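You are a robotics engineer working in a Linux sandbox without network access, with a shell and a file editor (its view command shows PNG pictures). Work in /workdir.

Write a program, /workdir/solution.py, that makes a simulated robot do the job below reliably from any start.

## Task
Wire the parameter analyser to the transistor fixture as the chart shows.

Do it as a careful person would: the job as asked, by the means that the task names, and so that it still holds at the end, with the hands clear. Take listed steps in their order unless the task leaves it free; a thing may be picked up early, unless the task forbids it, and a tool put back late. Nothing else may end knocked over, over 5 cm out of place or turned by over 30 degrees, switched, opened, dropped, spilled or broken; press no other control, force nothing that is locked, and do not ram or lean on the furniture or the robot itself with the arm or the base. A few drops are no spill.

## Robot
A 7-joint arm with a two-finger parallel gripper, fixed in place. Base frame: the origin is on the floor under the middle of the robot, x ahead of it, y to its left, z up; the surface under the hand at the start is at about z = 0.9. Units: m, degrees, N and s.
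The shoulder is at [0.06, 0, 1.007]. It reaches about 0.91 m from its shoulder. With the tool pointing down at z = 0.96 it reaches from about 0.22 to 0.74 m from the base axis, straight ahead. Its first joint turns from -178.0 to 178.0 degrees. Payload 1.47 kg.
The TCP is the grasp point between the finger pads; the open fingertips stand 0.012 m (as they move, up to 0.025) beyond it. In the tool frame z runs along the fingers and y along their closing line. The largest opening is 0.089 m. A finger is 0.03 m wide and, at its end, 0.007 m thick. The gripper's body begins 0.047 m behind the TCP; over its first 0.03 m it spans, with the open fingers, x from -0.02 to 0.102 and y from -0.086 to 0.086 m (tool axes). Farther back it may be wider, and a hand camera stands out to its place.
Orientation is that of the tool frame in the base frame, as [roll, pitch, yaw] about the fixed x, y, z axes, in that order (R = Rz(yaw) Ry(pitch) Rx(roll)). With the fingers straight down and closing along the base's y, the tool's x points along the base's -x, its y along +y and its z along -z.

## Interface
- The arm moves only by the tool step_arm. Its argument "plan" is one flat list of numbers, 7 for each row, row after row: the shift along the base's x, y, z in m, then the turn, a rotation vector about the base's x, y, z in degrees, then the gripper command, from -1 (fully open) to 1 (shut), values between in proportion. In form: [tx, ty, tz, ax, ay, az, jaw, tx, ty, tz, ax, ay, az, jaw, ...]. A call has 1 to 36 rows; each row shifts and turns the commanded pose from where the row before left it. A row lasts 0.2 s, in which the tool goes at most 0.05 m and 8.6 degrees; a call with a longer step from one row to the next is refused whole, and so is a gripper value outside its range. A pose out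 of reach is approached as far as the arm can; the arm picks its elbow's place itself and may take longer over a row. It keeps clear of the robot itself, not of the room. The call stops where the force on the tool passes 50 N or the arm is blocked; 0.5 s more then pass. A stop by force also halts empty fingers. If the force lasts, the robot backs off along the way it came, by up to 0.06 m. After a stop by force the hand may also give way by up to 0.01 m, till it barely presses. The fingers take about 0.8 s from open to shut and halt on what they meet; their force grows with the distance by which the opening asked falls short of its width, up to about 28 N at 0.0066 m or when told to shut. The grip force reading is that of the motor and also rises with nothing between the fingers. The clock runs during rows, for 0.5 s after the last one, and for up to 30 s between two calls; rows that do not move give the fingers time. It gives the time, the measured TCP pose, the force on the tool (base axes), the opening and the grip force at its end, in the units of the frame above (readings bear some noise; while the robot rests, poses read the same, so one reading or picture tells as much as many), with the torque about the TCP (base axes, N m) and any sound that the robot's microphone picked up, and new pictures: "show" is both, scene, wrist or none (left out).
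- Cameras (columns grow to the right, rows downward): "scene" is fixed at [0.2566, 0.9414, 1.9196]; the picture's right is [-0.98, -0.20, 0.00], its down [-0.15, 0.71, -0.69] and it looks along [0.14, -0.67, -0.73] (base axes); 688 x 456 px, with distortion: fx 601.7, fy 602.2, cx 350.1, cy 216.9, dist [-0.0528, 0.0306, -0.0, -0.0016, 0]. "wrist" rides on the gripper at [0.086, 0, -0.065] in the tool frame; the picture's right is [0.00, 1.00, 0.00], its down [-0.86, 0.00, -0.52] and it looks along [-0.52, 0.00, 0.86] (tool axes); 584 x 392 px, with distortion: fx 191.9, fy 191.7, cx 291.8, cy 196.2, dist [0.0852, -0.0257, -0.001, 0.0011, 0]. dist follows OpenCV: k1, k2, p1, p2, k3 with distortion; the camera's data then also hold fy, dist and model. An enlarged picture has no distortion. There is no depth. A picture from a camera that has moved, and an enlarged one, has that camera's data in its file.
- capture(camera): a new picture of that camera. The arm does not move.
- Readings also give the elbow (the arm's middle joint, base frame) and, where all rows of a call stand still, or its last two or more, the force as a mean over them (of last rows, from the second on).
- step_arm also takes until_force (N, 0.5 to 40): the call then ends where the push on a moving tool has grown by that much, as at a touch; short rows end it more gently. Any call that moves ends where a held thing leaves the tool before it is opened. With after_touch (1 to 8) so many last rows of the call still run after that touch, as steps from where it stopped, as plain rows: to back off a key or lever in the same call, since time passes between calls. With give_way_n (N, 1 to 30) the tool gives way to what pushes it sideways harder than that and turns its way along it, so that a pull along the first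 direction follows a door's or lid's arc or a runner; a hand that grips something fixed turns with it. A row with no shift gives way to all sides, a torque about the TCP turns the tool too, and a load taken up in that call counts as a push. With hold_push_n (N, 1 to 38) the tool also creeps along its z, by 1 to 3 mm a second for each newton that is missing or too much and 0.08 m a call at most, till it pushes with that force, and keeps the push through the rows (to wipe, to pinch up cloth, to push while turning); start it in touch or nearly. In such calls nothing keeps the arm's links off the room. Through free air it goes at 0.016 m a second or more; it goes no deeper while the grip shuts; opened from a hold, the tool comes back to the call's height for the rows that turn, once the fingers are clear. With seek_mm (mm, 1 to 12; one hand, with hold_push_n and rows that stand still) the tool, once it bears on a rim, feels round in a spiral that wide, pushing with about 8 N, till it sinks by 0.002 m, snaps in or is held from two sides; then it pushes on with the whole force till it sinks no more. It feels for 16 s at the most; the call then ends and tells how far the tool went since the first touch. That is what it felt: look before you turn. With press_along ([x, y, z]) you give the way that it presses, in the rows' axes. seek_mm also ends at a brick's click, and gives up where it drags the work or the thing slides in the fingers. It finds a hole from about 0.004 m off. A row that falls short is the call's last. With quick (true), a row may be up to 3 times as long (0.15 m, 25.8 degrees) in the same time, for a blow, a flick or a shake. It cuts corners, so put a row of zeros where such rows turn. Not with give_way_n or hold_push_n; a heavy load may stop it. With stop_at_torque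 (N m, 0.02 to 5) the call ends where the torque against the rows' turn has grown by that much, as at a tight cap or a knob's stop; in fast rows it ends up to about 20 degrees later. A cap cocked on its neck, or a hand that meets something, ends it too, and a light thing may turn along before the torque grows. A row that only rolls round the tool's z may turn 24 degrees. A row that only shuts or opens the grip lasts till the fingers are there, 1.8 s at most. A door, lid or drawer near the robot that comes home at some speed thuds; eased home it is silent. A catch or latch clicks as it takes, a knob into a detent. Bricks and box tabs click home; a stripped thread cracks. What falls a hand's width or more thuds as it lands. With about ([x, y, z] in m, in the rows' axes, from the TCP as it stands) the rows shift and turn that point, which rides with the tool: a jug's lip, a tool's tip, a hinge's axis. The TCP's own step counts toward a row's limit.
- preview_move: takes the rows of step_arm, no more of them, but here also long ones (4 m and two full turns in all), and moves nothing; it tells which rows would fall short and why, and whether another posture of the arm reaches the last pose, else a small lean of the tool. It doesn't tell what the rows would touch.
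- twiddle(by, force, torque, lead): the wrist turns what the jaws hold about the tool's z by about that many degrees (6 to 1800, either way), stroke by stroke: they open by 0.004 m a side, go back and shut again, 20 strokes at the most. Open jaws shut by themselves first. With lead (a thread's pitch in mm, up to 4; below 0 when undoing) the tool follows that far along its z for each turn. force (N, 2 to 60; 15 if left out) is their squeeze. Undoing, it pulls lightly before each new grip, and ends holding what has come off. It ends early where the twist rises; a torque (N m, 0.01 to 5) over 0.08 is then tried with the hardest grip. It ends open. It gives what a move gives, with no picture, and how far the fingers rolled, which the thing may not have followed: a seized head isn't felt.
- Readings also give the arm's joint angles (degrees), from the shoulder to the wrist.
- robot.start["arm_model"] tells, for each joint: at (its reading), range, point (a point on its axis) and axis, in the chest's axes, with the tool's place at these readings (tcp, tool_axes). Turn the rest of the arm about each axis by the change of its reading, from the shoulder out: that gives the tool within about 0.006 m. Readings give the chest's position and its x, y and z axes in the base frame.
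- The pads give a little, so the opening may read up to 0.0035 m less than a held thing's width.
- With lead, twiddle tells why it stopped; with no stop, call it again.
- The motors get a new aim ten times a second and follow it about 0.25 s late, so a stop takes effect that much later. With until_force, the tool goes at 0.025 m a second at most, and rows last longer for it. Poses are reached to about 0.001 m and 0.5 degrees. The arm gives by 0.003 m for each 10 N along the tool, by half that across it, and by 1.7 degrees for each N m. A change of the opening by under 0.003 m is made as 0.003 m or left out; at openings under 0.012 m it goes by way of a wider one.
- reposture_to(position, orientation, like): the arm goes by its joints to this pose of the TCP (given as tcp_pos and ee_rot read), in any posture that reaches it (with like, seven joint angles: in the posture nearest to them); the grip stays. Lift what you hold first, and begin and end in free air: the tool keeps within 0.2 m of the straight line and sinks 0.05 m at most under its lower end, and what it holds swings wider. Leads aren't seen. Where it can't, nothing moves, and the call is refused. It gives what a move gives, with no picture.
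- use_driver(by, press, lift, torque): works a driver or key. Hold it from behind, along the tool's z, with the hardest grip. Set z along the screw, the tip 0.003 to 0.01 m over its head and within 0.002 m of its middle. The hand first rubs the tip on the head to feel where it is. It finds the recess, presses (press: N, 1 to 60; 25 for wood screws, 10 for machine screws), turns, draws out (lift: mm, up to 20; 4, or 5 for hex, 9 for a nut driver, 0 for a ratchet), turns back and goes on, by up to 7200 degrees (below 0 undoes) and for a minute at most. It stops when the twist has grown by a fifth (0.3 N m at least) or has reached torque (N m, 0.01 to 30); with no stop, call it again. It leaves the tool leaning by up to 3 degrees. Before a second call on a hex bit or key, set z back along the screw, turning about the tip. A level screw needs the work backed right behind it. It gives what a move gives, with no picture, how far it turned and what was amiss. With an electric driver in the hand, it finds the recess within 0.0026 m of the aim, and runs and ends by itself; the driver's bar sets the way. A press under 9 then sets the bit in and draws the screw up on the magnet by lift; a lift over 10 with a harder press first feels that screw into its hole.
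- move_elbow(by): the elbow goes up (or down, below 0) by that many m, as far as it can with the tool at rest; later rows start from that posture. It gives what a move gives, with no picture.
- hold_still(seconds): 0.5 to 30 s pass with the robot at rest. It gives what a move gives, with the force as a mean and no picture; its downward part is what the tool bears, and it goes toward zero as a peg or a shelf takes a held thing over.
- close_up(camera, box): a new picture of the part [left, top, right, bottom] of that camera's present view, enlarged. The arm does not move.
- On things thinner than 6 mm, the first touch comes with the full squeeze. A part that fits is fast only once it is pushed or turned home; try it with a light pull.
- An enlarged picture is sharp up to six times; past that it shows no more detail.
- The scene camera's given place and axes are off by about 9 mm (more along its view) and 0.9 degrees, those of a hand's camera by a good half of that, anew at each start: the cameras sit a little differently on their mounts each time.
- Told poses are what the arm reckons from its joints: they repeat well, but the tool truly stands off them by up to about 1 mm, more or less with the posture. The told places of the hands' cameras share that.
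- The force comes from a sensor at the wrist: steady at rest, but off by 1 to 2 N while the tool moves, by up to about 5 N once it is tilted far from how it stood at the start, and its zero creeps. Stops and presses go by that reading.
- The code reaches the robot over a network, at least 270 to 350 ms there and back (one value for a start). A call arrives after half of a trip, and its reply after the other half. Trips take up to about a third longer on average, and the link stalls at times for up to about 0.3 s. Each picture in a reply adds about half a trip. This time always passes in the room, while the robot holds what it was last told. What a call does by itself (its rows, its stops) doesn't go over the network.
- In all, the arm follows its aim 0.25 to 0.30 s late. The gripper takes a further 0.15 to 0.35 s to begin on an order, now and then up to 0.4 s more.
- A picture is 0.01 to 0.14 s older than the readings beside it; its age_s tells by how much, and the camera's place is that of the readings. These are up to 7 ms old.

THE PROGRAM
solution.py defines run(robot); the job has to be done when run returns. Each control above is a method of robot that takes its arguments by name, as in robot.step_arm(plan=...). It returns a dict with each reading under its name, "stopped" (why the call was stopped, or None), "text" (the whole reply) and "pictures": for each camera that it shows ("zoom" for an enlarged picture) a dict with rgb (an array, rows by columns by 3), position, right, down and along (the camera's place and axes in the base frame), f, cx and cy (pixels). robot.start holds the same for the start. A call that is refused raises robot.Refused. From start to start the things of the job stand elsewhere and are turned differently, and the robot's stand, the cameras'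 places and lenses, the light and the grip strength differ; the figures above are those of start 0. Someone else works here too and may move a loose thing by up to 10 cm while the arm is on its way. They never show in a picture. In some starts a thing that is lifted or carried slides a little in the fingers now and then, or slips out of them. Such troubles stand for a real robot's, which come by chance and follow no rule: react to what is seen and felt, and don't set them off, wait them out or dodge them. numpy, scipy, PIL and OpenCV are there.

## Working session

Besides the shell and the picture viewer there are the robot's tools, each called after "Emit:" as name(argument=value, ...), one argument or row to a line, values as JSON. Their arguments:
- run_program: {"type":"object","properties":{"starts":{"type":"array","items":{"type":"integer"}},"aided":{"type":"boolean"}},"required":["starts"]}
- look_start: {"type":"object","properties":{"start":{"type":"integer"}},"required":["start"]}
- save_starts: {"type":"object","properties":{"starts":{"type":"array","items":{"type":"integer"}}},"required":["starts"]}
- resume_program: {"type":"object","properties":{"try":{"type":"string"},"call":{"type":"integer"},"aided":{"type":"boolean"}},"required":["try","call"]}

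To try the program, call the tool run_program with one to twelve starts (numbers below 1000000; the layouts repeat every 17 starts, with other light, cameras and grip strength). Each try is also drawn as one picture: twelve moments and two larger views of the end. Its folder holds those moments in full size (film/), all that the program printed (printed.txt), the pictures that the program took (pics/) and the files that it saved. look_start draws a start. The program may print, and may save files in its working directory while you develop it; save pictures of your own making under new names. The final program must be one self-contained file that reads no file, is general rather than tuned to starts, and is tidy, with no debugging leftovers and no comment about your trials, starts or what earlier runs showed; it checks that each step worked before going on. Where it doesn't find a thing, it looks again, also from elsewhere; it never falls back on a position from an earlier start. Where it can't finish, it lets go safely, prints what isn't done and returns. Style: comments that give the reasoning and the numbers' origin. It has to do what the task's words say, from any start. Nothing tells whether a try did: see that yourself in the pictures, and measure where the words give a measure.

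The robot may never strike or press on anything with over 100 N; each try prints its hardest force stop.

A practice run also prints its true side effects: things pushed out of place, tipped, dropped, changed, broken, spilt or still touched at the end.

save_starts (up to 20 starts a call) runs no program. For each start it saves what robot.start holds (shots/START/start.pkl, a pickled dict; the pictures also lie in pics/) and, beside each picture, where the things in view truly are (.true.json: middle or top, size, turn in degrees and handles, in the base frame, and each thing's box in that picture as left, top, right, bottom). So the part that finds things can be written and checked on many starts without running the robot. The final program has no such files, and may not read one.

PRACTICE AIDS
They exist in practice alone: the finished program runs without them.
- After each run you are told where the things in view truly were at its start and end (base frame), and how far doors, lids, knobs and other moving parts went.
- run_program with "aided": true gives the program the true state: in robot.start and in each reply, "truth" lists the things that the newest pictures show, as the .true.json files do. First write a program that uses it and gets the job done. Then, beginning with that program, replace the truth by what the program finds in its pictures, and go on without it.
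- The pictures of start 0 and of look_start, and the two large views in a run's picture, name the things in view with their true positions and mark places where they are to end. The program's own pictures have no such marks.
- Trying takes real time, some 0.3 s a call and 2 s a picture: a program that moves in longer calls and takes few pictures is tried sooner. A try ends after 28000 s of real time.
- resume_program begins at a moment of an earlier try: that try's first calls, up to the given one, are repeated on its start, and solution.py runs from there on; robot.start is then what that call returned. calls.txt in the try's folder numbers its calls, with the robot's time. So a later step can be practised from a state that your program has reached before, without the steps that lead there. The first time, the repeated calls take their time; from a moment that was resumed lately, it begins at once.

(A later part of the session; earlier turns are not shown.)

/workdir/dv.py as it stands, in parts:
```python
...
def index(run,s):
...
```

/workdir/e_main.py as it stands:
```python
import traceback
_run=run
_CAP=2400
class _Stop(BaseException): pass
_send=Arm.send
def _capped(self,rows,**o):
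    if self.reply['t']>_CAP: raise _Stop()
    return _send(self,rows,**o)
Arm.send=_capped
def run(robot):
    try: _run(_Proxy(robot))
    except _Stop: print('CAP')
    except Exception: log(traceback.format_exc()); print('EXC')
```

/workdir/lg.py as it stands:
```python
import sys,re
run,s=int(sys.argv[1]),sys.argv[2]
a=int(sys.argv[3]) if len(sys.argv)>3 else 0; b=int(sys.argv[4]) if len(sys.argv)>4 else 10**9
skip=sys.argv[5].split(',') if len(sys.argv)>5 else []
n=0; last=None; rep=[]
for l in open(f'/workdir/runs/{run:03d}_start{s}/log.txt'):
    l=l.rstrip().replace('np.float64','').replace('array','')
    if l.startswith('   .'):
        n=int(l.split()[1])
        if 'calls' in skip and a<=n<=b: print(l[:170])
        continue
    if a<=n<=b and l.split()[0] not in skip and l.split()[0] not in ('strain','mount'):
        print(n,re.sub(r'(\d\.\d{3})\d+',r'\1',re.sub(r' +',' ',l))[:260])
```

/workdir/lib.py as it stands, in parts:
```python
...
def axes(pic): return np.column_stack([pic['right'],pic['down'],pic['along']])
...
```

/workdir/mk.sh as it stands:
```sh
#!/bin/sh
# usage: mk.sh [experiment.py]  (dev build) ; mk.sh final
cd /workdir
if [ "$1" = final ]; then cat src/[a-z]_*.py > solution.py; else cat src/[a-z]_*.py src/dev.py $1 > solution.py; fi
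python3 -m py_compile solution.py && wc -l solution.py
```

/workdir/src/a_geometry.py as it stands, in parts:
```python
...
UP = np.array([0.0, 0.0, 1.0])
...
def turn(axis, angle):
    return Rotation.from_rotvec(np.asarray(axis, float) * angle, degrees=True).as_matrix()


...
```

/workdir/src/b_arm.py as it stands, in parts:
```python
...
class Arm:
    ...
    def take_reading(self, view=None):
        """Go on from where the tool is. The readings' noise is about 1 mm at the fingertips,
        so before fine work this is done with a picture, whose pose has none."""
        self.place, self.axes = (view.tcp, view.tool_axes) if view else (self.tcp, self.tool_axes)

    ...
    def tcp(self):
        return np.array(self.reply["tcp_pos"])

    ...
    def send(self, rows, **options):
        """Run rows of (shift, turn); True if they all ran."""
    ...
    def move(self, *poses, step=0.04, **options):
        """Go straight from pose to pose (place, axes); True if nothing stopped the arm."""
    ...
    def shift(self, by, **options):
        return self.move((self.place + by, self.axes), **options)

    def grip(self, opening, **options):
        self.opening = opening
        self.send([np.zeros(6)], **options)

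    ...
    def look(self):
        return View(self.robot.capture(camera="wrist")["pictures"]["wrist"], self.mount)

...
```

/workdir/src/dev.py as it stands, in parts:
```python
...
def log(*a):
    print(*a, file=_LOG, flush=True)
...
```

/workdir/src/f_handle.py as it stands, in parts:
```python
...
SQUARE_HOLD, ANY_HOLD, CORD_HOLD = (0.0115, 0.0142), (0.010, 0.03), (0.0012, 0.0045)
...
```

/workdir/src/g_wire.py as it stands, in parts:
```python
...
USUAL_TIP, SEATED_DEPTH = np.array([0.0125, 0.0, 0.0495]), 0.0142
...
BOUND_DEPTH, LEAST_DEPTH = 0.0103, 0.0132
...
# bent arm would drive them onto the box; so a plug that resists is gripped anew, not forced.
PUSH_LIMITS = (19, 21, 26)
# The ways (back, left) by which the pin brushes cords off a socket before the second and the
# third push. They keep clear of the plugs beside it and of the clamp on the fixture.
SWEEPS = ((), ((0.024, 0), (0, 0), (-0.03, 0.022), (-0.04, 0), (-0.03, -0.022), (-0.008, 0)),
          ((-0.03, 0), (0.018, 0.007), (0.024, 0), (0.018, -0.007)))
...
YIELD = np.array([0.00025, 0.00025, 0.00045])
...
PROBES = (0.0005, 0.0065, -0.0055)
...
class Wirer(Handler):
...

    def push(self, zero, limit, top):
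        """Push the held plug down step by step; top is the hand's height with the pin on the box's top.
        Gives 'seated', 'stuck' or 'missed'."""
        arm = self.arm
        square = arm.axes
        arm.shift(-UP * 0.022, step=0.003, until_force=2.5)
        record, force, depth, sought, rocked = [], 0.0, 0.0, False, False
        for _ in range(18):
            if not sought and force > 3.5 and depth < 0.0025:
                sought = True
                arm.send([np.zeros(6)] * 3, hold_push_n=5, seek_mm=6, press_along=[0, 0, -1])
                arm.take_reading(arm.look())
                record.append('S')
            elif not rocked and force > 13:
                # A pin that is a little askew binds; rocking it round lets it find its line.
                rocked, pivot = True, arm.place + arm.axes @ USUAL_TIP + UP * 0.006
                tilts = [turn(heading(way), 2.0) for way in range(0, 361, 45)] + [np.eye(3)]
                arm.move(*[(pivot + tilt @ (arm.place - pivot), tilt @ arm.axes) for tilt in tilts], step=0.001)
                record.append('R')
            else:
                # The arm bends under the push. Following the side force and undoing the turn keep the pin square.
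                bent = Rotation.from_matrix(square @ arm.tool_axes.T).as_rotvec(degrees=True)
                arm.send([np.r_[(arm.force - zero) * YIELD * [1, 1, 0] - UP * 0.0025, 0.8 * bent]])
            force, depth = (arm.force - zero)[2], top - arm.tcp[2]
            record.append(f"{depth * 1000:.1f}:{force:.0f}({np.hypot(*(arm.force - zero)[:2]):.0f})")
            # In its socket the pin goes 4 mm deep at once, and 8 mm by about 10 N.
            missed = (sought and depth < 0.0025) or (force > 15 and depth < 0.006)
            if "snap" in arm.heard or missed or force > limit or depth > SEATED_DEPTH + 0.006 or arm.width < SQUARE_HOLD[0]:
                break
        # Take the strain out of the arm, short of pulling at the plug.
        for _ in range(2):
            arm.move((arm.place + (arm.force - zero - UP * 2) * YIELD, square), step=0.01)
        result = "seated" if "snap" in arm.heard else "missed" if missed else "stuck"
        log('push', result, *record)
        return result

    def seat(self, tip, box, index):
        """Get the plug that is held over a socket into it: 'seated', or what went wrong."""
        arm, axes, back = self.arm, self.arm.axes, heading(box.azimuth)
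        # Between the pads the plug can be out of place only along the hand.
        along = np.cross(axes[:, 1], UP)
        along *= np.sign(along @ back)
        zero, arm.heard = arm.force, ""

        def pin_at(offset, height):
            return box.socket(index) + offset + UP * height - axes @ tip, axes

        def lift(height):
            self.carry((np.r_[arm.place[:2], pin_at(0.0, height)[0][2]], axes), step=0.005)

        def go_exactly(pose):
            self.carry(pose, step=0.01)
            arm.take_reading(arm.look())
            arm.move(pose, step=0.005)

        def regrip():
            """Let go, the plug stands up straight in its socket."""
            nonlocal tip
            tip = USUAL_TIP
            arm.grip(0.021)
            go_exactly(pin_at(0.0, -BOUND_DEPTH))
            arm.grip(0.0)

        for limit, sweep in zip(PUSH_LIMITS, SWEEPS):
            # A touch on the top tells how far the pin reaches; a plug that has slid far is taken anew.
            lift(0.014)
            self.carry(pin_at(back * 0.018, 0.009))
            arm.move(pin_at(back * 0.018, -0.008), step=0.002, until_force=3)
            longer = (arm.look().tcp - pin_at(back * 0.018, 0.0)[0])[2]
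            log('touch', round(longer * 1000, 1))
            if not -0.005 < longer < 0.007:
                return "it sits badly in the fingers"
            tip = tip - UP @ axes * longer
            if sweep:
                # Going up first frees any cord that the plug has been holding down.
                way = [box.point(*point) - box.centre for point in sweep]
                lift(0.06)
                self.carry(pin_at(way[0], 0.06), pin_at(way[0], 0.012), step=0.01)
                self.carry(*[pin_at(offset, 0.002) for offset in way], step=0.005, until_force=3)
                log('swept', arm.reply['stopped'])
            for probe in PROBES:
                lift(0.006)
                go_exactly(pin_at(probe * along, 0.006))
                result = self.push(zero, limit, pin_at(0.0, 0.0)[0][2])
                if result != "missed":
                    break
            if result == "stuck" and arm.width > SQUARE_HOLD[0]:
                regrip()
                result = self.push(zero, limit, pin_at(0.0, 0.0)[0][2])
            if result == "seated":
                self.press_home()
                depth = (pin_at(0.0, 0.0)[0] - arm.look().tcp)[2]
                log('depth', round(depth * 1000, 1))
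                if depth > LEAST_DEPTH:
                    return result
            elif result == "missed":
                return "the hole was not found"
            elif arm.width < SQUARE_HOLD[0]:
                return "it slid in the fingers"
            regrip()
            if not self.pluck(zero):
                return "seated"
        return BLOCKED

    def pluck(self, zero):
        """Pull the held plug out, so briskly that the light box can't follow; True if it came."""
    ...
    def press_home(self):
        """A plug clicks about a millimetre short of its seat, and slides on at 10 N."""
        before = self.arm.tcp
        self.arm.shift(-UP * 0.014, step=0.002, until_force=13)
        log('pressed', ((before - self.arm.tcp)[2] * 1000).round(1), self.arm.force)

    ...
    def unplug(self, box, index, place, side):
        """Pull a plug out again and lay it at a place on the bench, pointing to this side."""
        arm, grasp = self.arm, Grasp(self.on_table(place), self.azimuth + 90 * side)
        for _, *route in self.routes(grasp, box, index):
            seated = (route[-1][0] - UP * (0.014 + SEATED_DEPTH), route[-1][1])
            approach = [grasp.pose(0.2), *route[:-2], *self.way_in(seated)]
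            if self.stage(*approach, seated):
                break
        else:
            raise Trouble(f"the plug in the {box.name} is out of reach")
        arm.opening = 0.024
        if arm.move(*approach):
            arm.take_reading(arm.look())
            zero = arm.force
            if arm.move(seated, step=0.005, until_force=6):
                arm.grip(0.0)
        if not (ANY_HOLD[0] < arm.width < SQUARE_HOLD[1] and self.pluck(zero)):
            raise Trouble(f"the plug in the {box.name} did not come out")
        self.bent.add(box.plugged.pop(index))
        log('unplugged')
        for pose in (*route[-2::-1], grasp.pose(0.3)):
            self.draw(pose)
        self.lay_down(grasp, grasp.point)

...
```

View /workdir/v/a.png

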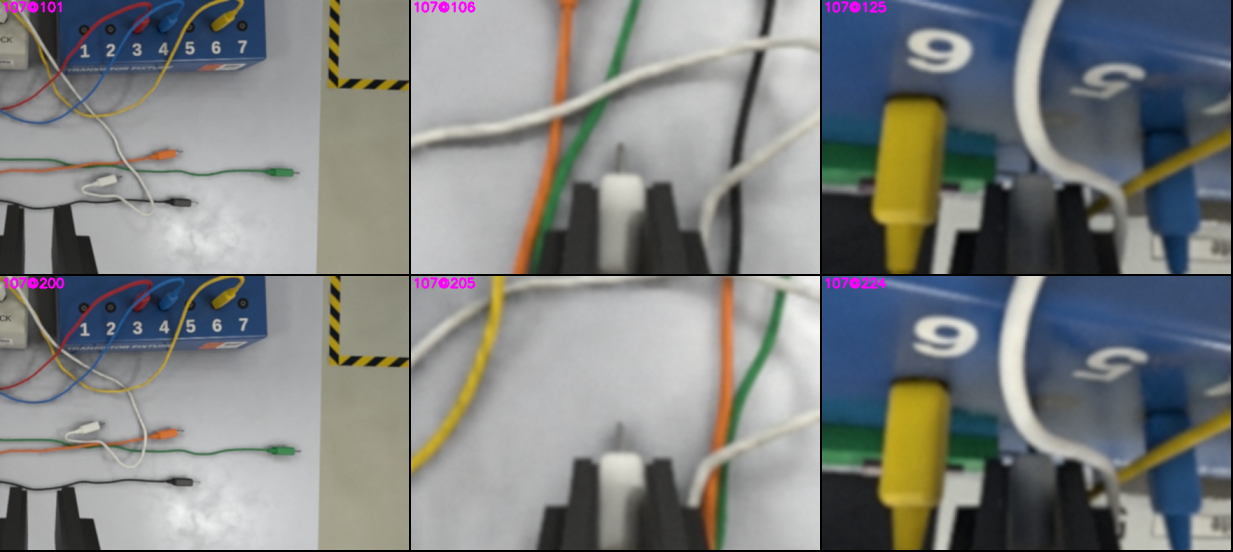

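```bash
cd /workdir && python3 - <<'EOF'
import glob,re
n=0
for f in sorted(glob.glob('runs/04[14]_start*/log.txt')):
    for l in open(f):
        if l.startswith('push'):
            v=[(float(a),float(b)) for a,b in re.findall(r'(-?[\d.]+):(-?\d+)',l)]
            n+=1
            if any(2.5<=d<6 and F>7 for d,F in v): print(f.split('/')[1],l.strip()[:150])
print(n)
p='src/g_wire.py'; s=open(p).read()
old=s[s.index("    def push(self, zero"):s.index("            elif not rocked and force > 13:")]
new='''    def push(self, zero, limit, over):
        """Push the held plug down step by step; over is the hand's place with an upright pin on the
        socket's mouth. Gives 'seated', 'stuck' or 'missed'."""
        arm = self.arm
        square = arm.axes
        arm.shift(-UP * 0.022, step=0.003, until_force=2.5)
        record = []
        force = depth = 0.0
        sought = righted = rocked = False
        for _ in range(20):
            if not sought and force > 3.5 and depth < 0.0025:
                sought = True
                arm.send([np.zeros(6)] * 3, hold_push_n=5, seek_mm=6, press_along=[0, 0, -1])
                arm.take_reading(arm.look())
                record.append('S')
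            elif not righted and force > 8 and depth < 0.006:
                # A plug that leans in the fingers jams in the mouth. It turns upright between the pads
                # as the hand comes over the socket; the arm's give takes 3 mm more.
                righted, along = True, np.cross(square[:, 1], UP)
                off = (over - arm.look().tcp) @ along
                arm.shift(along * (off + 0.003 * np.sign(off)), step=0.001)
                record.append(f'U{off*1000:.1f}')
'''
s=s.replace(old,new)
s=s.replace("force, depth = (arm.force - zero)[2], top - arm.tcp[2]","force, depth = (arm.force - zero)[2], (over - arm.tcp)[2]")
s=s.replace("self.push(zero, limit, pin_at(0.0, 0.0)[0][2])","self.push(zero, limit, pin_at(0.0, 0.0)[0])")
s=s.replace('''        arm.opening = 0.024
        if arm.move(*approach):
            arm.take_reading(arm.look())
            zero = arm.force
            if arm.move(seated, step=0.005, until_force=6):
                arm.grip(0.0)
''','''        arm.opening = 0.024
        arrived = arm.move(*approach)
        arm.take_reading(arm.look())
        zero = arm.force
        if arrived and arm.move(seated, step=0.005, until_force=6):
            arm.grip(0.0)
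''')
open(p,'w').write(s)
EOF
./mk.sh e_y.py
```

```text
041_start100 push stuck 3.2:2(2) 3.2:5(2) 3.7:6(2) 4.7:8(1) 7.8:8(1) 7.8:10(1) 8.2:12(1) 8.5:14(3) R 9.6:14(3) 9.5:16(2) 9.6:18(2) 9.7:20(1)
041_start100 push seated 3.2:3(2) 3.8:4(1) 4.7:8(1) 7.8:8(1) 8.2:11(2) 8.6:12(2) 9.1:16(3) R 11.0:13(2) 12.6:15(3)
041_start101 push stuck 1.5:3(1) 1.6:6(2) 4.8:5(0) 4.9:8(0) 8.1:7(2) 8.2:9(1) 8.4:12(2) 8.6:14(2) R 9.5:13(1) 9.5:15(1) 9.5:18(1) 9.8:20(2)
041_start85 push stuck 3.8:4(0) 4.3:7(2) 4.9:8(1) 7.9:7(1) 8.5:11(2) 9.5:11(2) 9.6:16(2) R 10.2:15(2) 10.3:19(5)
041_start85 push stuck 3.3:4(1) 3.6:5(1) 4.5:8(1) 7.6:7(1) 7.6:10(1) 8.1:12(1) 8.4:14(2) R 9.3:13(1) 9.4:16(2) 9.3:19(1) 9.7:21(2)
041_start86 push seated 4.2:1(1) 4.6:8(3) 7.3:6(1) 8.1:10(4) 8.6:13(3) 9.0:15(2) R 9.9:14(2) 10.0:18(2) 11.9:16(2) 14.1:20(4)
041_start89 push stuck 3.1:0(0) 3.3:4(1) 3.6:5(1) 4.7:8(3) 8.0:6(1) 8.0:9(1) 8.3:11(2) 8.6:14(1) R 9.5:13(1) 9.6:15(1) 9.5:18(2) 9.8:20(1)
041_start91 push stuck 2.6:2(1) 3.3:4(1) 4.0:6(1) 4.8:8(1) 8.0:7(1) 7.9:10(1) 8.4:12(2) 8.7:14(1) R 9.6:13(1) 9.7:15(1) 9.6:18(2) 10.1:20(1)
041_start92 push stuck 3.2:3(1) 3.3:5(2) 4.3:8(2) 7.9:6(1) 8.0:10(2) 8.1:12(2) 8.4:14(2) R 9.4:13(2) 9.7:16(1) 9.6:18(1) 9.8:21(2)
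041_start92 push stuck 4.0:3(1) 3.9:5(2) 4.7:8(2) 7.6:6(1) 7.9:9(1) 8.2:12(2) 8.7:14(3) R 9.6:13(1) 9.7:17(4) 9.6:19(2) 9.8:20(1)
041_start92 push stuck 3.7:3(1) 4.0:5(1) 4.2:8(2) 7.5:7(0) 7.9:10(1) 8.5:13(2) 8.9:16(4) R 9.6:14(2) 9.7:16(1) 9.7:20(2)
041_start94 push stuck 3.4:0(1) 3.5:4(2) 3.8:6(3) 4.3:8(2) 8.0:7(1) 8.1:10(3) 8.5:12(2) 8.9:14(3) R 9.8:13(1) 9.7:15(2) 9.9:19(3) 10.1:20(1)
041_start94 push seated 2.8:1(0) 3.8:4(0) 4.8:8(2) 7.5:7(1) 7.9:10(1) 8.8:13(4) 9.2:16(3) R 10.0:15(2) 10.0:18(3) 10.3:22(3)
041_start95 push stuck 3.4:3(1) 3.6:5(2) 4.6:7(1) 5.0:11(3) 5.1:13(2) 5.7:14(1) R 8.0:10(6) 8.4:13(3) 8.5:17(2) 8.7:20(3)
041_start95 push stuck 1.5:3(2) 1.6:6(3) 3.9:5(1) 4.4:8(2) 7.7:7(0) 7.9:10(1) 8.6:12(2) 8.8:14(2) R 9.4:13(2) 9.6:17(1) 9.6:18(1) 9.9:21(3)
041_start95 push stuck 3.7:2(1) 3.9:5(2) 4.4:7(3) 5.3:8(1) 7.6:8(1) 8.1:10(1) 8.8:12(1) 9.3:15(3) R 9.8:13(1) 10.0:17(2) 10.0:19(3)
041_start96 push stuck 3.3:3(2) 3.9:6(2) 4.4:8(2) 8.3:6(1) 8.3:10(3) 8.8:13(2) 8.9:14(1) R 9.6:13(1) 9.6:16(2) 9.7:19(2)
041_start96 push missed 1.8:3(3) 3.3:4(1) 3.3:7(2) 3.3:10(1) 3.4:14(2) R 3.5:11(2) 3.2:15(2)
041_start99 push seated 3.3:3(1) 3.8:6(2) 4.9:8(1) 7.8:6(1) 8.1:10(2) 8.6:13(3) 9.4:16(4) R 11.1:14(2) 12.3:15(1) 14.0:16(1)
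041_start99 push stuck 2.6:1(1) 3.4:4(1) 3.9:6(2) 4.6:8(2) 7.9:7(2) 8.1:9(1) 8.6:13(2) 8.9:14(2) R 9.4:13(1) 9.5:15(2) 9.6:18(1) 9.7:20(1)
044_start102 push stuck 3.6:4(3) 4.0:6(1) 5.0:8(1) 7.6:8(2) 8.3:12(1) 9.0:15(2) R 9.8:13(1) 9.7:17(2) 10.0:20(3)
044_start102 push stuck 3.5:3(1) 3.7:5(2) 4.2:8(1) 7.5:6(2) 7.7:9(1) 8.0:11(3) 8.4:13(3) R 9.4:12(2) 9.4:16(2) 9.4:18(3) 9.7:20(2)
044_start102 push stuck 0.8:2(1) 2.6:3(3) 4.2:5(2) 4.7:8(1) 7.5:8(1) 7.8:12(3) 8.2:15(3) R 9.3:13(3) 9.5:17(4) 9.9:20(3)
044_start104 push stuck 3.3:2(1) 3.6:5(1) 4.0:7(1) 4.4:9(2) 7.9:8(1) 8.1:10(1) 8.4:12(1) 8.7:15(1) R 9.5:14(1) 9.5:17(2) 9.5:19(2)
044_start104 push stuck 3.1:3(0) 3.9:4(2) 4.6:8(3) 7.7:6(1) 8.2:10(2) 8.7:14(4) R 9.2:13(2) 9.3:15(2) 9.9:19(4) 10.4:21(3)
044_start105 push stuck 2.8:3(3) 3.3:4(2) 4.3:6(2) 4.7:7(1) 5.4:10(3) 5.4:12(1) 5.4:15(2) R 8.2:10(5) 8.6:13(2) 9.2:16(2) 9.3:17(2) 9.4:21(3)
044_start105 push stuck 3.2:3(1) 3.7:5(2) 4.2:8(3) 4.6:9(1) 7.7:9(0) 8.0:10(1) 8.2:13(2) R 9.2:12(1) 9.2:16(3) 9.3:17(2) 9.7:20(3)
044_start110 push stuck 3.6:3(2) 3.8:5(2) 4.5:8(3) 7.3:6(1) 7.7:10(3) 8.2:12(2) 8.5:14(1) R 9.3:12(1) 9.4:16(3) 9.5:18(1) 9.7:20(1)
044_start110 push stuck 1.1:2(1) 3.2:4(1) 3.9:6(1) 4.6:8(2) 7.5:6(2) 7.9:10(2) 8.0:12(2) 8.5:14(2) R 9.3:14(3) 9.3:16(2) 9.5:18(2) 9.7:20(2)
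044_start112 push missed 3.0:3(1) 3.8:4(1) 4.3:7(1) 4.7:9(1) 4.7:11(2) 4.6:14(2) R 5.4:13(6) 5.5:16(2)
044_start112 push stuck 3.0:2(2) 3.5:5(2) 4.2:8(2) 7.2:8(2) 7.2:13(4) 7.2:15(2) R 9.0:12(3) 9.1:17(4) 9.7:20(2)
044_start112 push stuck 3.4:2(1) 3.6:5(2) 4.1:7(1) 4.6:9(2) 8.2:8(1) 8.3:12(3) 8.7:13(1) 9.2:16(3) R 9.8:14(1) 9.7:18(2) 9.8:20(2)
044_start112 push seated 3.6:3(2) 4.0:4(0) 4.9:8(2) 7.9:7(2) 8.3:9(1) 8.9:12(2) 9.4:15(3) R 10.5:13(2) 11.5:14(1) 13.9:15(2)
044_start112 push stuck 2.8:2(1) 3.4:4(1) 4.0:6(2) 4.5:8(1) 8.0:7(1) 8.2:10(2) 8.4:12(2) 8.6:14(2) R 9.4:13(2) 9.5:17(2) 9.6:19(3) 9.9:22(2)
044_start112 push stuck 2.2:3(2) 3.6:4(0) 4.3:7(2) 4.7:8(1) 8.0:7(0) 8.1:10(1) 8.4:12(1) 8.8:14(2) R 9.4:13(3) 9.6:16(2) 9.7:18(2) 10.1:21(1)
044_start113 push stuck 3.4:2(2) 3.6:4(2) 4.2:6(0) 4.7:8(0) 8.2:6(0) 8.2:9(1) 8.6:12(3) 9.1:14(2) R 9.7:13(1) 9.7:15(2) 9.8:19(1) 10.0:20(1)
044_start113 push stuck 1.1:2(1) 2.9:3(1) 3.4:6(1) 4.1:7(1) 4.7:9(2) 8.3:8(1) 8.2:10(0) 8.6:14(2) R 9.1:13(3) 9.2:15(3) 9.4:17(1) 9.4:20(1)
044_start113 push stuck 1.3:3(1) 3.4:4(1) 3.9:5(1) 4.9:8(1) 7.8:8(1) 7.8:10(3) 8.1:12(1) 8.6:14(2) R 9.4:14(2) 9.5:16(3) 9.5:19(2) 9.9:20(2)
044_start114 push stuck 3.1:3(2) 4.1:5(0) 4.8:8(1) 8.0:7(1) 8.5:10(3) 8.9:12(2) 9.6:15(2) R 10.4:14(2) 10.6:16(2) 10.9:20(2)
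044_start116 push stuck 2.9:2(1) 3.6:5(1) 4.1:7(2) 4.6:8(0) 7.8:7(1) 7.8:10(0) 8.1:12(1) 8.5:15(3) R 9.6:13(3) 9.7:16(2) 9.6:18(1) 10.0:21(3)
044_start117 push stuck 1.1:2(1) 1.2:5(2) 4.2:5(1) 4.5:8(1) 8.0:7(1) 8.0:9(1) 8.4:13(3) 8.8:14(1) R 9.5:13(3) 9.8:16(2) 9.9:17(1) 10.3:21(2)
044_start117 push stuck 3.0:2(1) 3.7:3(1) 4.3:6(1) 4.8:8(1) 7.4:9(1) 7.8:10(3) 8.2:12(1) 8.6:14(2) R 9.5:14(2) 9.6:16(2) 9.8:18(2) 10.0:21(1)
044_start130 push stuck 3.2:3(1) 3.6:6(2) 4.4:7(1) 4.8:8(1) 8.0:8(1) 8.2:11(2) 8.3:12(1) 8.7:14(1) R 9.5:13(1) 9.6:16(3) 9.6:18(1) 9.9:21(2)
044_start130 push stuck 1.5:3(1) 3.9:3(1) 4.1:6(2) 4.6:8(2) 8.4:6(1) 8.3:9(2) 8.8:12(1) 9.2:14(2) R 9.8:13(1) 9.7:16(3) 9.9:18(2) 10.2:20(2)
044_start130 push stuck 2.8:1(1) 3.4:4(1) 3.9:6(1) 4.8:9(3) 8.2:7(1) 8.3:10(1) 8.6:12(2) 8.6:14(2) R 9.8:14(2) 9.8:16(1) 9.8:18(3) 10.0:20(1)
484
2048 solution.py
```

Emit:
resume_program(
  try="044_start107",
  call=399,
)

```text
start 107: the program ran to its end; ended at 1288 s after 274 calls; force stops 0; side effects: none; picture: runs/053_start107/film.png
truly, at the start (base frame, m): red lead middle [0.329, 0.01, 0.903]; red plug middle [0.327, 0.339, 0.906], turned 3.0 degrees; red plug middle [0.323, -0.317, 0.906], turned 179.0 degrees; orange lead middle [0.384, 0.127, 0.903]; orange plug middle [0.318, 0.452, 0.906], turned 11.0 degrees; orange plug middle [0.445, -0.198, 0.906], turned -168.0 degrees; blue lead middle [0.335, 0.111, 0.903]; blue plug middle [0.386, 0.438, 0.906], turned -8.0 degrees; blue plug middle [0.292, -0.218, 0.906], turned 172.0 degrees; green lead middle [0.423, -0.053, 0.902]; green plug middle [0.424, 0.279, 0.906], turned -1.0 degrees; green plug middle [0.422, -0.385, 0.906], turned 180.0 degrees; yellow lead middle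 [0.522, -0.043, 0.904]; yellow plug middle [0.525, 0.287, 0.906], turned -11.0 degrees; yellow plug middle [0.535, -0.375, 0.906], turned -179.0 degrees; black lead middle [0.384, 0.103, 0.903]
truly, at the end (base frame, m): red lead middle [0.567, 0.088, 0.962]; red plug middle [0.625, 0.294, 0.983], turned 63.0 degrees; red plug middle [0.623, -0.127, 0.968], turned 120.0 degrees; orange lead middle [0.384, 0.127, 0.903]; orange plug middle [0.318, 0.452, 0.906], turned 11.0 degrees; orange plug middle [0.445, -0.198, 0.906], turned -168.0 degrees; blue lead middle [0.562, 0.025, 0.962]; blue plug middle [0.625, 0.218, 0.984], turned 64.0 degrees; blue plug middle [0.626, -0.165, 0.968], turned 117.0 degrees; green lead middle [0.423, -0.053, 0.902]; green plug middle [0.424, 0.279, 0.906], turned -1.0 degrees; green plug middle [0.422, -0.385, 0.906], turned 180.0 degrees; yellow lead middle [0.585, -0.066, 0.962]; yellow plug middle [0.625, 0.142, 0.983], turned 63.0 degrees; yellow plug middle [0.63, -0.241, 0.968], turned 121.0 degrees; black lead middle [0.383, 0.102, 0.903]
seated
```

```bash
cd /workdir && python3 lg.py 53 107 0 900 rough,others,width,stands,close,take,landed | cut -c1-190
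```

```text
0 RESUMED /workdir/runs/044_start107 step 771.8 [0.604, -0.173, 1.017] F
0 boxes [[0.624, 0.180, 0.971, -0.047, -0.001], [0.625, -0.164, 0.956, 3.314, 0.000]] table 0.900 az 1.414
0 [{4: 'yellow', 6: 'white', 0: 'red', 2: 'blue'}, {5: 'yellow', 4: 'white', 2: 'red'}]
5 touch -0.6
22 push stuck 3.7:3(2) 5.0:5(1) 7.5:5(1) 8.5:8(3) 9.0:10(2) 9.8:13(3) 10.5:15(2) R 11.9:13(1) 11.8:18(2) 12.2:21(4)
36 push stuck 10.4:4(2) 10.6:9(5) 10.6:12(3) 10.6:16(3) R 11.2:15(1) 11.0:20(5)
42 plucked [ 0. 0.5 -0.3]
46 touch 1.2
49 swept None
66 push seated 4.8:3(2) 6.3:4(3) 8.0:5(1) 8.9:8(1) 9.3:10(3) 9.7:13(2) R 11.5:13(3) 11.6:15(1) 12.1:17(2) 14.3:18(2)
67 pressed 0.0 [ 1.5 -0.5 -0.9]
68 depth 14.0
68 RESULT seated
84 plucked snappop [-0.6 -0.7 -0.8]
84 unplugged
95 NOW [{4: 'yellow', 6: 'white', 0: 'red', 2: 'blue'}, {5: 'yellow', 2: 'red', 3: 'blue'}]
95 ===== white fixture 4
108 flattened 2.0 [1.5 3.6 2. ]
109 tip [11.560 0. 51.184] way 0
122 touch -2.2
141 push missed -0.1:3(1) -0.1:7(1) S 2.9:1(0) 3.1:3(1) 3.4:6(2) 3.6:10(2) U4.4 3.4:13(13) 3.6:13(6) R 3.7:13(4) 3.6:16(1)
157 push missed -0.4:3(1) -0.3:7(3) S 3.0:6(0) 3.5:9(2) U-0.7 3.6:7(6) 3.7:11(2) 3.7:15(1)
176 push missed -0.6:3(1) -0.4:7(1) S 3.7:1(0) 3.7:5(2) 3.7:8(3) 3.8:12(2) U0.2 3.8:13(8) 3.7:14(4) R 4.3:14(1) 4.3:16(1)
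189 TROUBLE the plug did not go into the fixture: the hole was not found
190 ===== white fixture 4
198 relocate to [ 0.458 -0.134 0.900] swing -18.999 failures 0
209 ===== white fixture 4
222 flattened 0.1 [1.4 4.4 1.2]
223 tip [10.394 0. 52.053] way 0
235 touch 0.3
248 push seated 5.9:1(1) 7.7:3(1) 8.7:5(2) 9.6:7(1) 10.3:9(1) 13.6:9(2)
249 pressed 0.7 [ 2.3 -0.7 -0.1]
250 depth 14.3
264 set()
271 set()
```

```bash
cd /workdir && python3 - <<'EOF'
p='src/g_wire.py'; s=open(p).read()
a=s.index("            elif not righted and force > 8"); b=s.index("            elif not rocked and force > 13:")
s=s[:a]+s[b:]
s=s.replace("sought = righted = rocked = False","sought = rocked = False").replace("for _ in range(20):\n            if not sought","for _ in range(18):\n            if not sought")
s=s.replace("Gives 'seated', 'stuck' or 'missed'.","Gives 'seated', 'missed', 'jammed' (in the mouth) or 'stuck'.")
old=s[s.index("            # In its socket the pin goes 4 mm deep at once"):s.index("    def seat(self")]
new='''            # In its socket the pin goes 4 mm deep at once, and 8 mm by about 10 N.
            missed, jammed = sought and depth < 0.0025, force > 15 and depth < 0.006
            if ("snap" in arm.heard or missed or jammed or force > limit
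                    or depth > SEATED_DEPTH + 0.006 or arm.width < SQUARE_HOLD[0]):
                break
        # Take the strain out of the arm, short of pulling at the plug.
        for _ in range(2):
            arm.move((arm.place + (arm.force - zero - UP * 2) * YIELD, square), step=0.01)
        result = "seated" if "snap" in arm.heard else "missed" if missed else "jammed" if jammed else "stuck"
        log('push', result, *record)
        return result

    def straighten(self, over):
        """A plug that leans in the fingers jams in the socket's mouth. Under a push it drops in
        as the hand swings about the pin's tip toward its proper place; True if it did."""
        arm = self.arm
        axis = arm.axes[:, 1] * np.sign((over - arm.look().tcp) @ np.cross(arm.axes[:, 1], UP))
        arm.shift(-UP * 0.005, step=0.002)
        pivot, load, tilt = arm.place + arm.axes @ USUAL_TIP, arm.force[2], turn(axis, 3)
        for _ in range(7):
            arm.move((pivot + tilt @ (arm.place - pivot), tilt @ arm.axes), step=0.001)
            log('swung', arm.force, load, (arm.tcp + arm.tool_axes @ USUAL_TIP - pivot) * 1000, axis)
            if arm.force[2] < load - 4:
                self.press_home()
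                return True
        return False

'''
s=s.replace(old,new)
s=s.replace('''            if result == "stuck" and arm.width > SQUARE_HOLD[0]:
                regrip()''','''            if result == "jammed" and self.straighten(pin_at(0.0, 0.0)[0]):
                result = "stuck"
            if result == "stuck" and arm.width > SQUARE_HOLD[0]:
                regrip()''')
s=s.replace('''            elif result == "missed":
                return "the hole was not found"
            elif arm.width < SQUARE_HOLD[0]:
                return "it slid in the fingers"
''','''            elif result != "stuck" or arm.width < SQUARE_HOLD[0]:
                return "its pin did not enter"
''')
open(p,'w').write(s)
EOF
./mk.sh e_y.py
```

```text
2057 solution.py
```

Emit:
resume_program(
  try="044_start107",
  call=399,
)

```text
start 107: the program ran to its end; ended at 1138 s after 207 calls; force stops 0; side effects: none; picture: runs/054_start107/film.png
truly, at the start (base frame, m): red lead middle [0.329, 0.01, 0.903]; red plug middle [0.327, 0.339, 0.906], turned 3.0 degrees; red plug middle [0.323, -0.317, 0.906], turned 179.0 degrees; orange lead middle [0.384, 0.127, 0.903]; orange plug middle [0.318, 0.452, 0.906], turned 11.0 degrees; orange plug middle [0.445, -0.198, 0.906], turned -168.0 degrees; blue lead middle [0.335, 0.111, 0.903]; blue plug middle [0.386, 0.438, 0.906], turned -8.0 degrees; blue plug middle [0.292, -0.218, 0.906], turned 172.0 degrees; green lead middle [0.423, -0.053, 0.902]; green plug middle [0.424, 0.279, 0.906], turned -1.0 degrees; green plug middle [0.422, -0.385, 0.906], turned 180.0 degrees; yellow lead middle [0.522, -0.043, 0.904]; yellow plug middle [0.525, 0.287, 0.906], turned -11.0 degrees; yellow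 plug middle [0.535, -0.375, 0.906], turned -179.0 degrees; black lead middle [0.384, 0.103, 0.903]
truly, at the end (base frame, m): red lead middle [0.567, 0.088, 0.963]; red plug middle [0.625, 0.294, 0.983], turned 65.0 degrees; red plug middle [0.623, -0.127, 0.968], turned 119.0 degrees; orange lead middle [0.384, 0.127, 0.903]; orange plug middle [0.318, 0.452, 0.906], turned 11.0 degrees; orange plug middle [0.445, -0.198, 0.906], turned -168.0 degrees; blue lead middle [0.564, 0.024, 0.962]; blue plug middle [0.625, 0.218, 0.984], turned 66.0 degrees; blue plug middle [0.625, -0.165, 0.968], turned 115.0 degrees; green lead middle [0.423, -0.053, 0.902]; green plug middle [0.424, 0.279, 0.906], turned -1.0 degrees; green plug middle [0.422, -0.385, 0.906], turned 180.0 degrees; yellow lead middle [0.582, -0.071, 0.958]; yellow plug middle [0.625, 0.142, 0.983], turned 65.0 degrees; yellow plug middle [0.63, -0.241, 0.968], turned 120.0 degrees; black lead middle [0.384, 0.103, 0.903]
seated
```

```bash
cd /workdir; python3 lg.py 54 107 40 900 rough,others,width,stands,close,take,landed | cut -c1-190
```

```text
43 plucked [-0.1 0.6 -0.4]
47 touch 1.2
50 swept None
66 push seated 0.9:4(3) S 8.0:1(1) 7.9:6(2) 8.4:8(2) 9.3:10(1) 10.1:13(2) R 12.3:9(3) 12.8:12(1)
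67 pressed 1.1 [ 1.9 -1. 0.1]
68 depth 14.0
68 RESULT seated
84 plucked snappop [0. 0. 0.]
84 unplugged
95 NOW [{4: 'yellow', 6: 'white', 0: 'red', 2: 'blue'}, {5: 'yellow', 2: 'red', 3: 'blue'}]
95 ===== white fixture 4
108 flattened 1.1 [2.1 4.1 1.8]
109 tip [11.938 0. 51.590] way 0
121 touch -0.9
137 push jammed 0.5:4(1) S 4.0:1(1) 4.4:4(1) 4.5:8(1) 4.6:11(1) 4.7:14(3) R 5.4:13(3) 5.3:16(2)
140 swung [ 0.1 1.4 10. ] 10.6 [ 0.886 -1.888 6.171 ] [-0.395 0.918 -0. ]
141 swung [-0.2 0.3 7.2] 10.6 [ 1.022 -2.039 3.892 ] [-0.395 0.918 -0. ]
142 swung [ 0.8 -0.2 6.4] 10.6 [ 0.704 -1.859 3.343] [-0.395 0.918 -0. ]
143 pressed 4.9 [0.8 0.6 1. ]
152 push seated 10.9:4(1)
153 pressed 0.2 [1.2 0.7 1. ]
154 depth 10.8
160 plucked snappop [ 0.1 0. -0.3]
164 touch 3.7
167 swept None
181 push seated 2.3:1(2) 4.4:3(2) 6.9:3(1) 8.2:6(2) 9.0:7(1) 9.9:9(2) 12.4:9(2)
182 pressed 0.9 [ 2.4 -0.6 0.4]
183 depth 13.9
197 set()
204 set()
```

```bash
cd /workdir && python3 - <<'EOF'
import glob,re
import numpy as np
rows=[]
for f in sorted(glob.glob('runs/044_start*/log.txt')):
    seq=[]
    for l in open(f):
        if l.startswith('touch'): seq=[]
        if l.startswith('push'):
            v=[(float(a),float(b)) for a,b in re.findall(r'(-?[\d.]+):(-?\d+)',l)]
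            seq.append((l.split()[1],v[-1]))
        if l.startswith('pressed'):
            p=float(l.split()[1])
            s=[x for x in seq if x[0]!='missed']
            if len(s)>1: rows.append((s[-2][1][0],s[-1][1][0]+p,s[-1][1][1],len(s),f.split('/')[1][9:]))
rows.sort()
print(len(rows)); print(' '.join(f'{a:.1f}>{b:.1f}({F:.0f}{"*" if n>2 else ""})' for a,b,F,n,s in rows))
EOF
```

```text
44
9.4>13.2(17) 9.4>15.0(16) 9.5>14.7(18) 9.6>13.4(16) 9.6>13.9(17) 9.7>13.5(18) 9.7>13.9(18) 9.7>14.0(19) 9.7>14.2(18) 9.7>14.8(19) 9.8>13.9(16) 9.9>12.0(16) 9.9>12.3(18) 9.9>13.2(20) 9.9>13.3(18) 9.9>13.5(17) 9.9>13.6(17) 9.9>13.6(19) 10.0>12.4(17) 10.0>12.8(12) 10.0>13.4(15) 10.0>13.4(18) 10.0>13.8(15) 10.0>13.9(14) 10.0>14.5(19) 10.2>11.8(18) 10.2>13.2(14) 10.2>13.2(17) 10.2>14.1(13) 10.2>14.2(17) 10.3>12.4(15) 10.3>12.6(16) 10.3>13.3(15) 10.3>13.8(16) 10.4>12.4(16) 10.4>12.9(17) 10.4>14.2(17) 10.5>13.1(16) 10.5>14.0(18*) 10.8>10.5(26*) 10.9>13.2(14) 11.8>11.3(22) 12.6>10.1(21) 13.4>11.2(12*)
```

```bash
cd /workdir && python3 - <<'EOF'
p='src/g_wire.py'; s=open(p).read()
a=s.index("        def regrip():"); b=s.index("        for limit, sweep in zip(")
s=s[:a]+s[b:]
old=s[s.index("            for probe in PROBES:"):s.index("            if not self.pluck(zero):")]
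new='''            over = pin_at(0.0, 0.0)[0]
            for probe in PROBES:
                lift(0.006)
                go_exactly(pin_at(probe * along, 0.006))
                result = self.push(zero, limit, over)
                if result != "missed":
                    break
            if result == "seated":
                self.press_home()
                depth = (over - arm.look().tcp)[2]
                log('depth', round(depth * 1000, 1))
                if depth > LEAST_DEPTH:
                    return result
            elif result == "missed" or arm.width < SQUARE_HOLD[0] or (result == "jammed" and not self.straighten(over)):
                return "its pin did not enter"
            # Let go, the plug stands up straight in its socket; so it is taken anew there.
            tip = USUAL_TIP
            arm.grip(0.021)
            go_exactly(pin_at(0.0, -BOUND_DEPTH))
            arm.grip(0.0)
'''
s=s.replace(old,new)
s=s.replace("PUSH_LIMITS = (19, 21, 26)","PUSH_LIMITS = (19, 19, 21, 26)")
s=s.replace('''brushes cords off a socket before the second and the
# third push.''','''brushes cords off a socket before the third and the
# fourth push.''')
s=s.replace('''SWEEPS = ((), ((0.024, 0)''','''SWEEPS = ((), (), ((0.024, 0)''')
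open(p,'w').write(s)
EOF
sed -n 1,22p src/g_wire.py; sed -n 93,165p src/g_wire.py; ./mk.sh e_main.py; cp -r src bak/src_055
```

```text
# ---------------------------------------------------------------- plugging in

# Where the pin's tip stands in the tool frame after a firm grasp, and how deep it goes when seated.
USUAL_TIP, SEATED_DEPTH = np.array([0.0125, 0.0, 0.0495]), 0.0142
# A plug that is askew binds at the first depth. One with a cord squeezed under it may click
# all the same, but stays 2 to 3 mm short and so doesn't reach the second.
BOUND_DEPTH, LEAST_DEPTH = 0.0103, 0.0132
# A plug that runs true clicks home at 10 to 19 N. From about 34 N it slides in the fingers, and the
# bent arm would drive them onto the box; so a plug that resists is gripped anew, not forced.
PUSH_LIMITS = (19, 19, 21, 26)
# The ways (back, left) by which the pin brushes cords off a socket before the third and the
# fourth push. They keep clear of the plugs beside it and of the clamp on the fixture.
SWEEPS = ((), (), ((0.024, 0), (0, 0), (-0.03, 0.022), (-0.04, 0), (-0.03, -0.022), (-0.008, 0)),
          ((-0.03, 0), (0.018, 0.007), (0.024, 0), (0.018, -0.007)))
# The arm yields about half a millimetre for each newton; a little less is safe to correct by.
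YIELD = np.array([0.00025, 0.00025, 0.00045])
# Where along the hand to set the pin down. Feeling round finds the hole from about 5 mm off.
PROBES = (0.0005, 0.0065, -0.0055)
BLOCKED = "a cord stays under it"


class Wirer(Handler):
                return True
        return False

    def seat(self, tip, box, index):
        """Get the plug that is held over a socket into it: 'seated', or what went wrong."""
        arm, axes, back = self.arm, self.arm.axes, heading(box.azimuth)
        # Between the pads the plug can be out of place only along the hand.
        along = np.cross(axes[:, 1], UP)
        along *= np.sign(along @ back)
        zero, arm.heard = arm.force, ""

        def pin_at(offset, height):
            return box.socket(index) + offset + UP * height - axes @ tip, axes

        def lift(height):
            self.carry((np.r_[arm.place[:2], pin_at(0.0, height)[0][2]], axes), step=0.005)

        def go_exactly(pose):
            self.carry(pose, step=0.01)
            arm.take_reading(arm.look())
            arm.move(pose, step=0.005)

        for limit, sweep in zip(PUSH_LIMITS, SWEEPS):
            # A touch on the top tells how far the pin reaches; a plug that has slid far is taken anew.
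            lift(0.014)
            self.carry(pin_at(back * 0.018, 0.009))
            arm.move(pin_at(back * 0.018, -0.008), step=0.002, until_force=3)
            longer = (arm.look().tcp - pin_at(back * 0.018, 0.0)[0])[2]
            log('touch', round(longer * 1000, 1))
            if not -0.005 < longer < 0.007:
                return "it sits badly in the fingers"
            tip = tip - UP @ axes * longer
            if sweep:
                # Going up first frees any cord that the plug has been holding down.
                way = [box.point(*point) - box.centre for point in sweep]
                lift(0.06)
                self.carry(pin_at(way[0], 0.06), pin_at(way[0], 0.012), step=0.01)
                self.carry(*[pin_at(offset, 0.002) for offset in way], step=0.005, until_force=3)
                log('swept', arm.reply['stopped'])
            over = pin_at(0.0, 0.0)[0]
            for probe in PROBES:
                lift(0.006)
                go_exactly(pin_at(probe * along, 0.006))
                result = self.push(zero, limit, over)
                if result != "missed":
                    break
            if result == "seated":
                self.press_home()
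                depth = (over - arm.look().tcp)[2]
                log('depth', round(depth * 1000, 1))
                if depth > LEAST_DEPTH:
                    return result
            elif result == "missed" or arm.width < SQUARE_HOLD[0] or (result == "jammed" and not self.straighten(over)):
                return "its pin did not enter"
            # Let go, the plug stands up straight in its socket; so it is taken anew there.
            tip = USUAL_TIP
            arm.grip(0.021)
            go_exactly(pin_at(0.0, -BOUND_DEPTH))
            arm.grip(0.0)
            if not self.pluck(zero):
                return "seated"
        return BLOCKED

    def pluck(self, zero):
        """Pull the held plug out, so briskly that the light box can't follow; True if it came."""
        self.arm.shift(UP * 0.022)
        came = (zero - self.arm.force)[2] < 6
        log('plucked', self.arm.heard, self.arm.force - zero)
        if came:
            self.arm.heard = ""
        else:
            self.arm.shift(-UP * 0.022, step=0.002)
        return came
1997 solution.py
```

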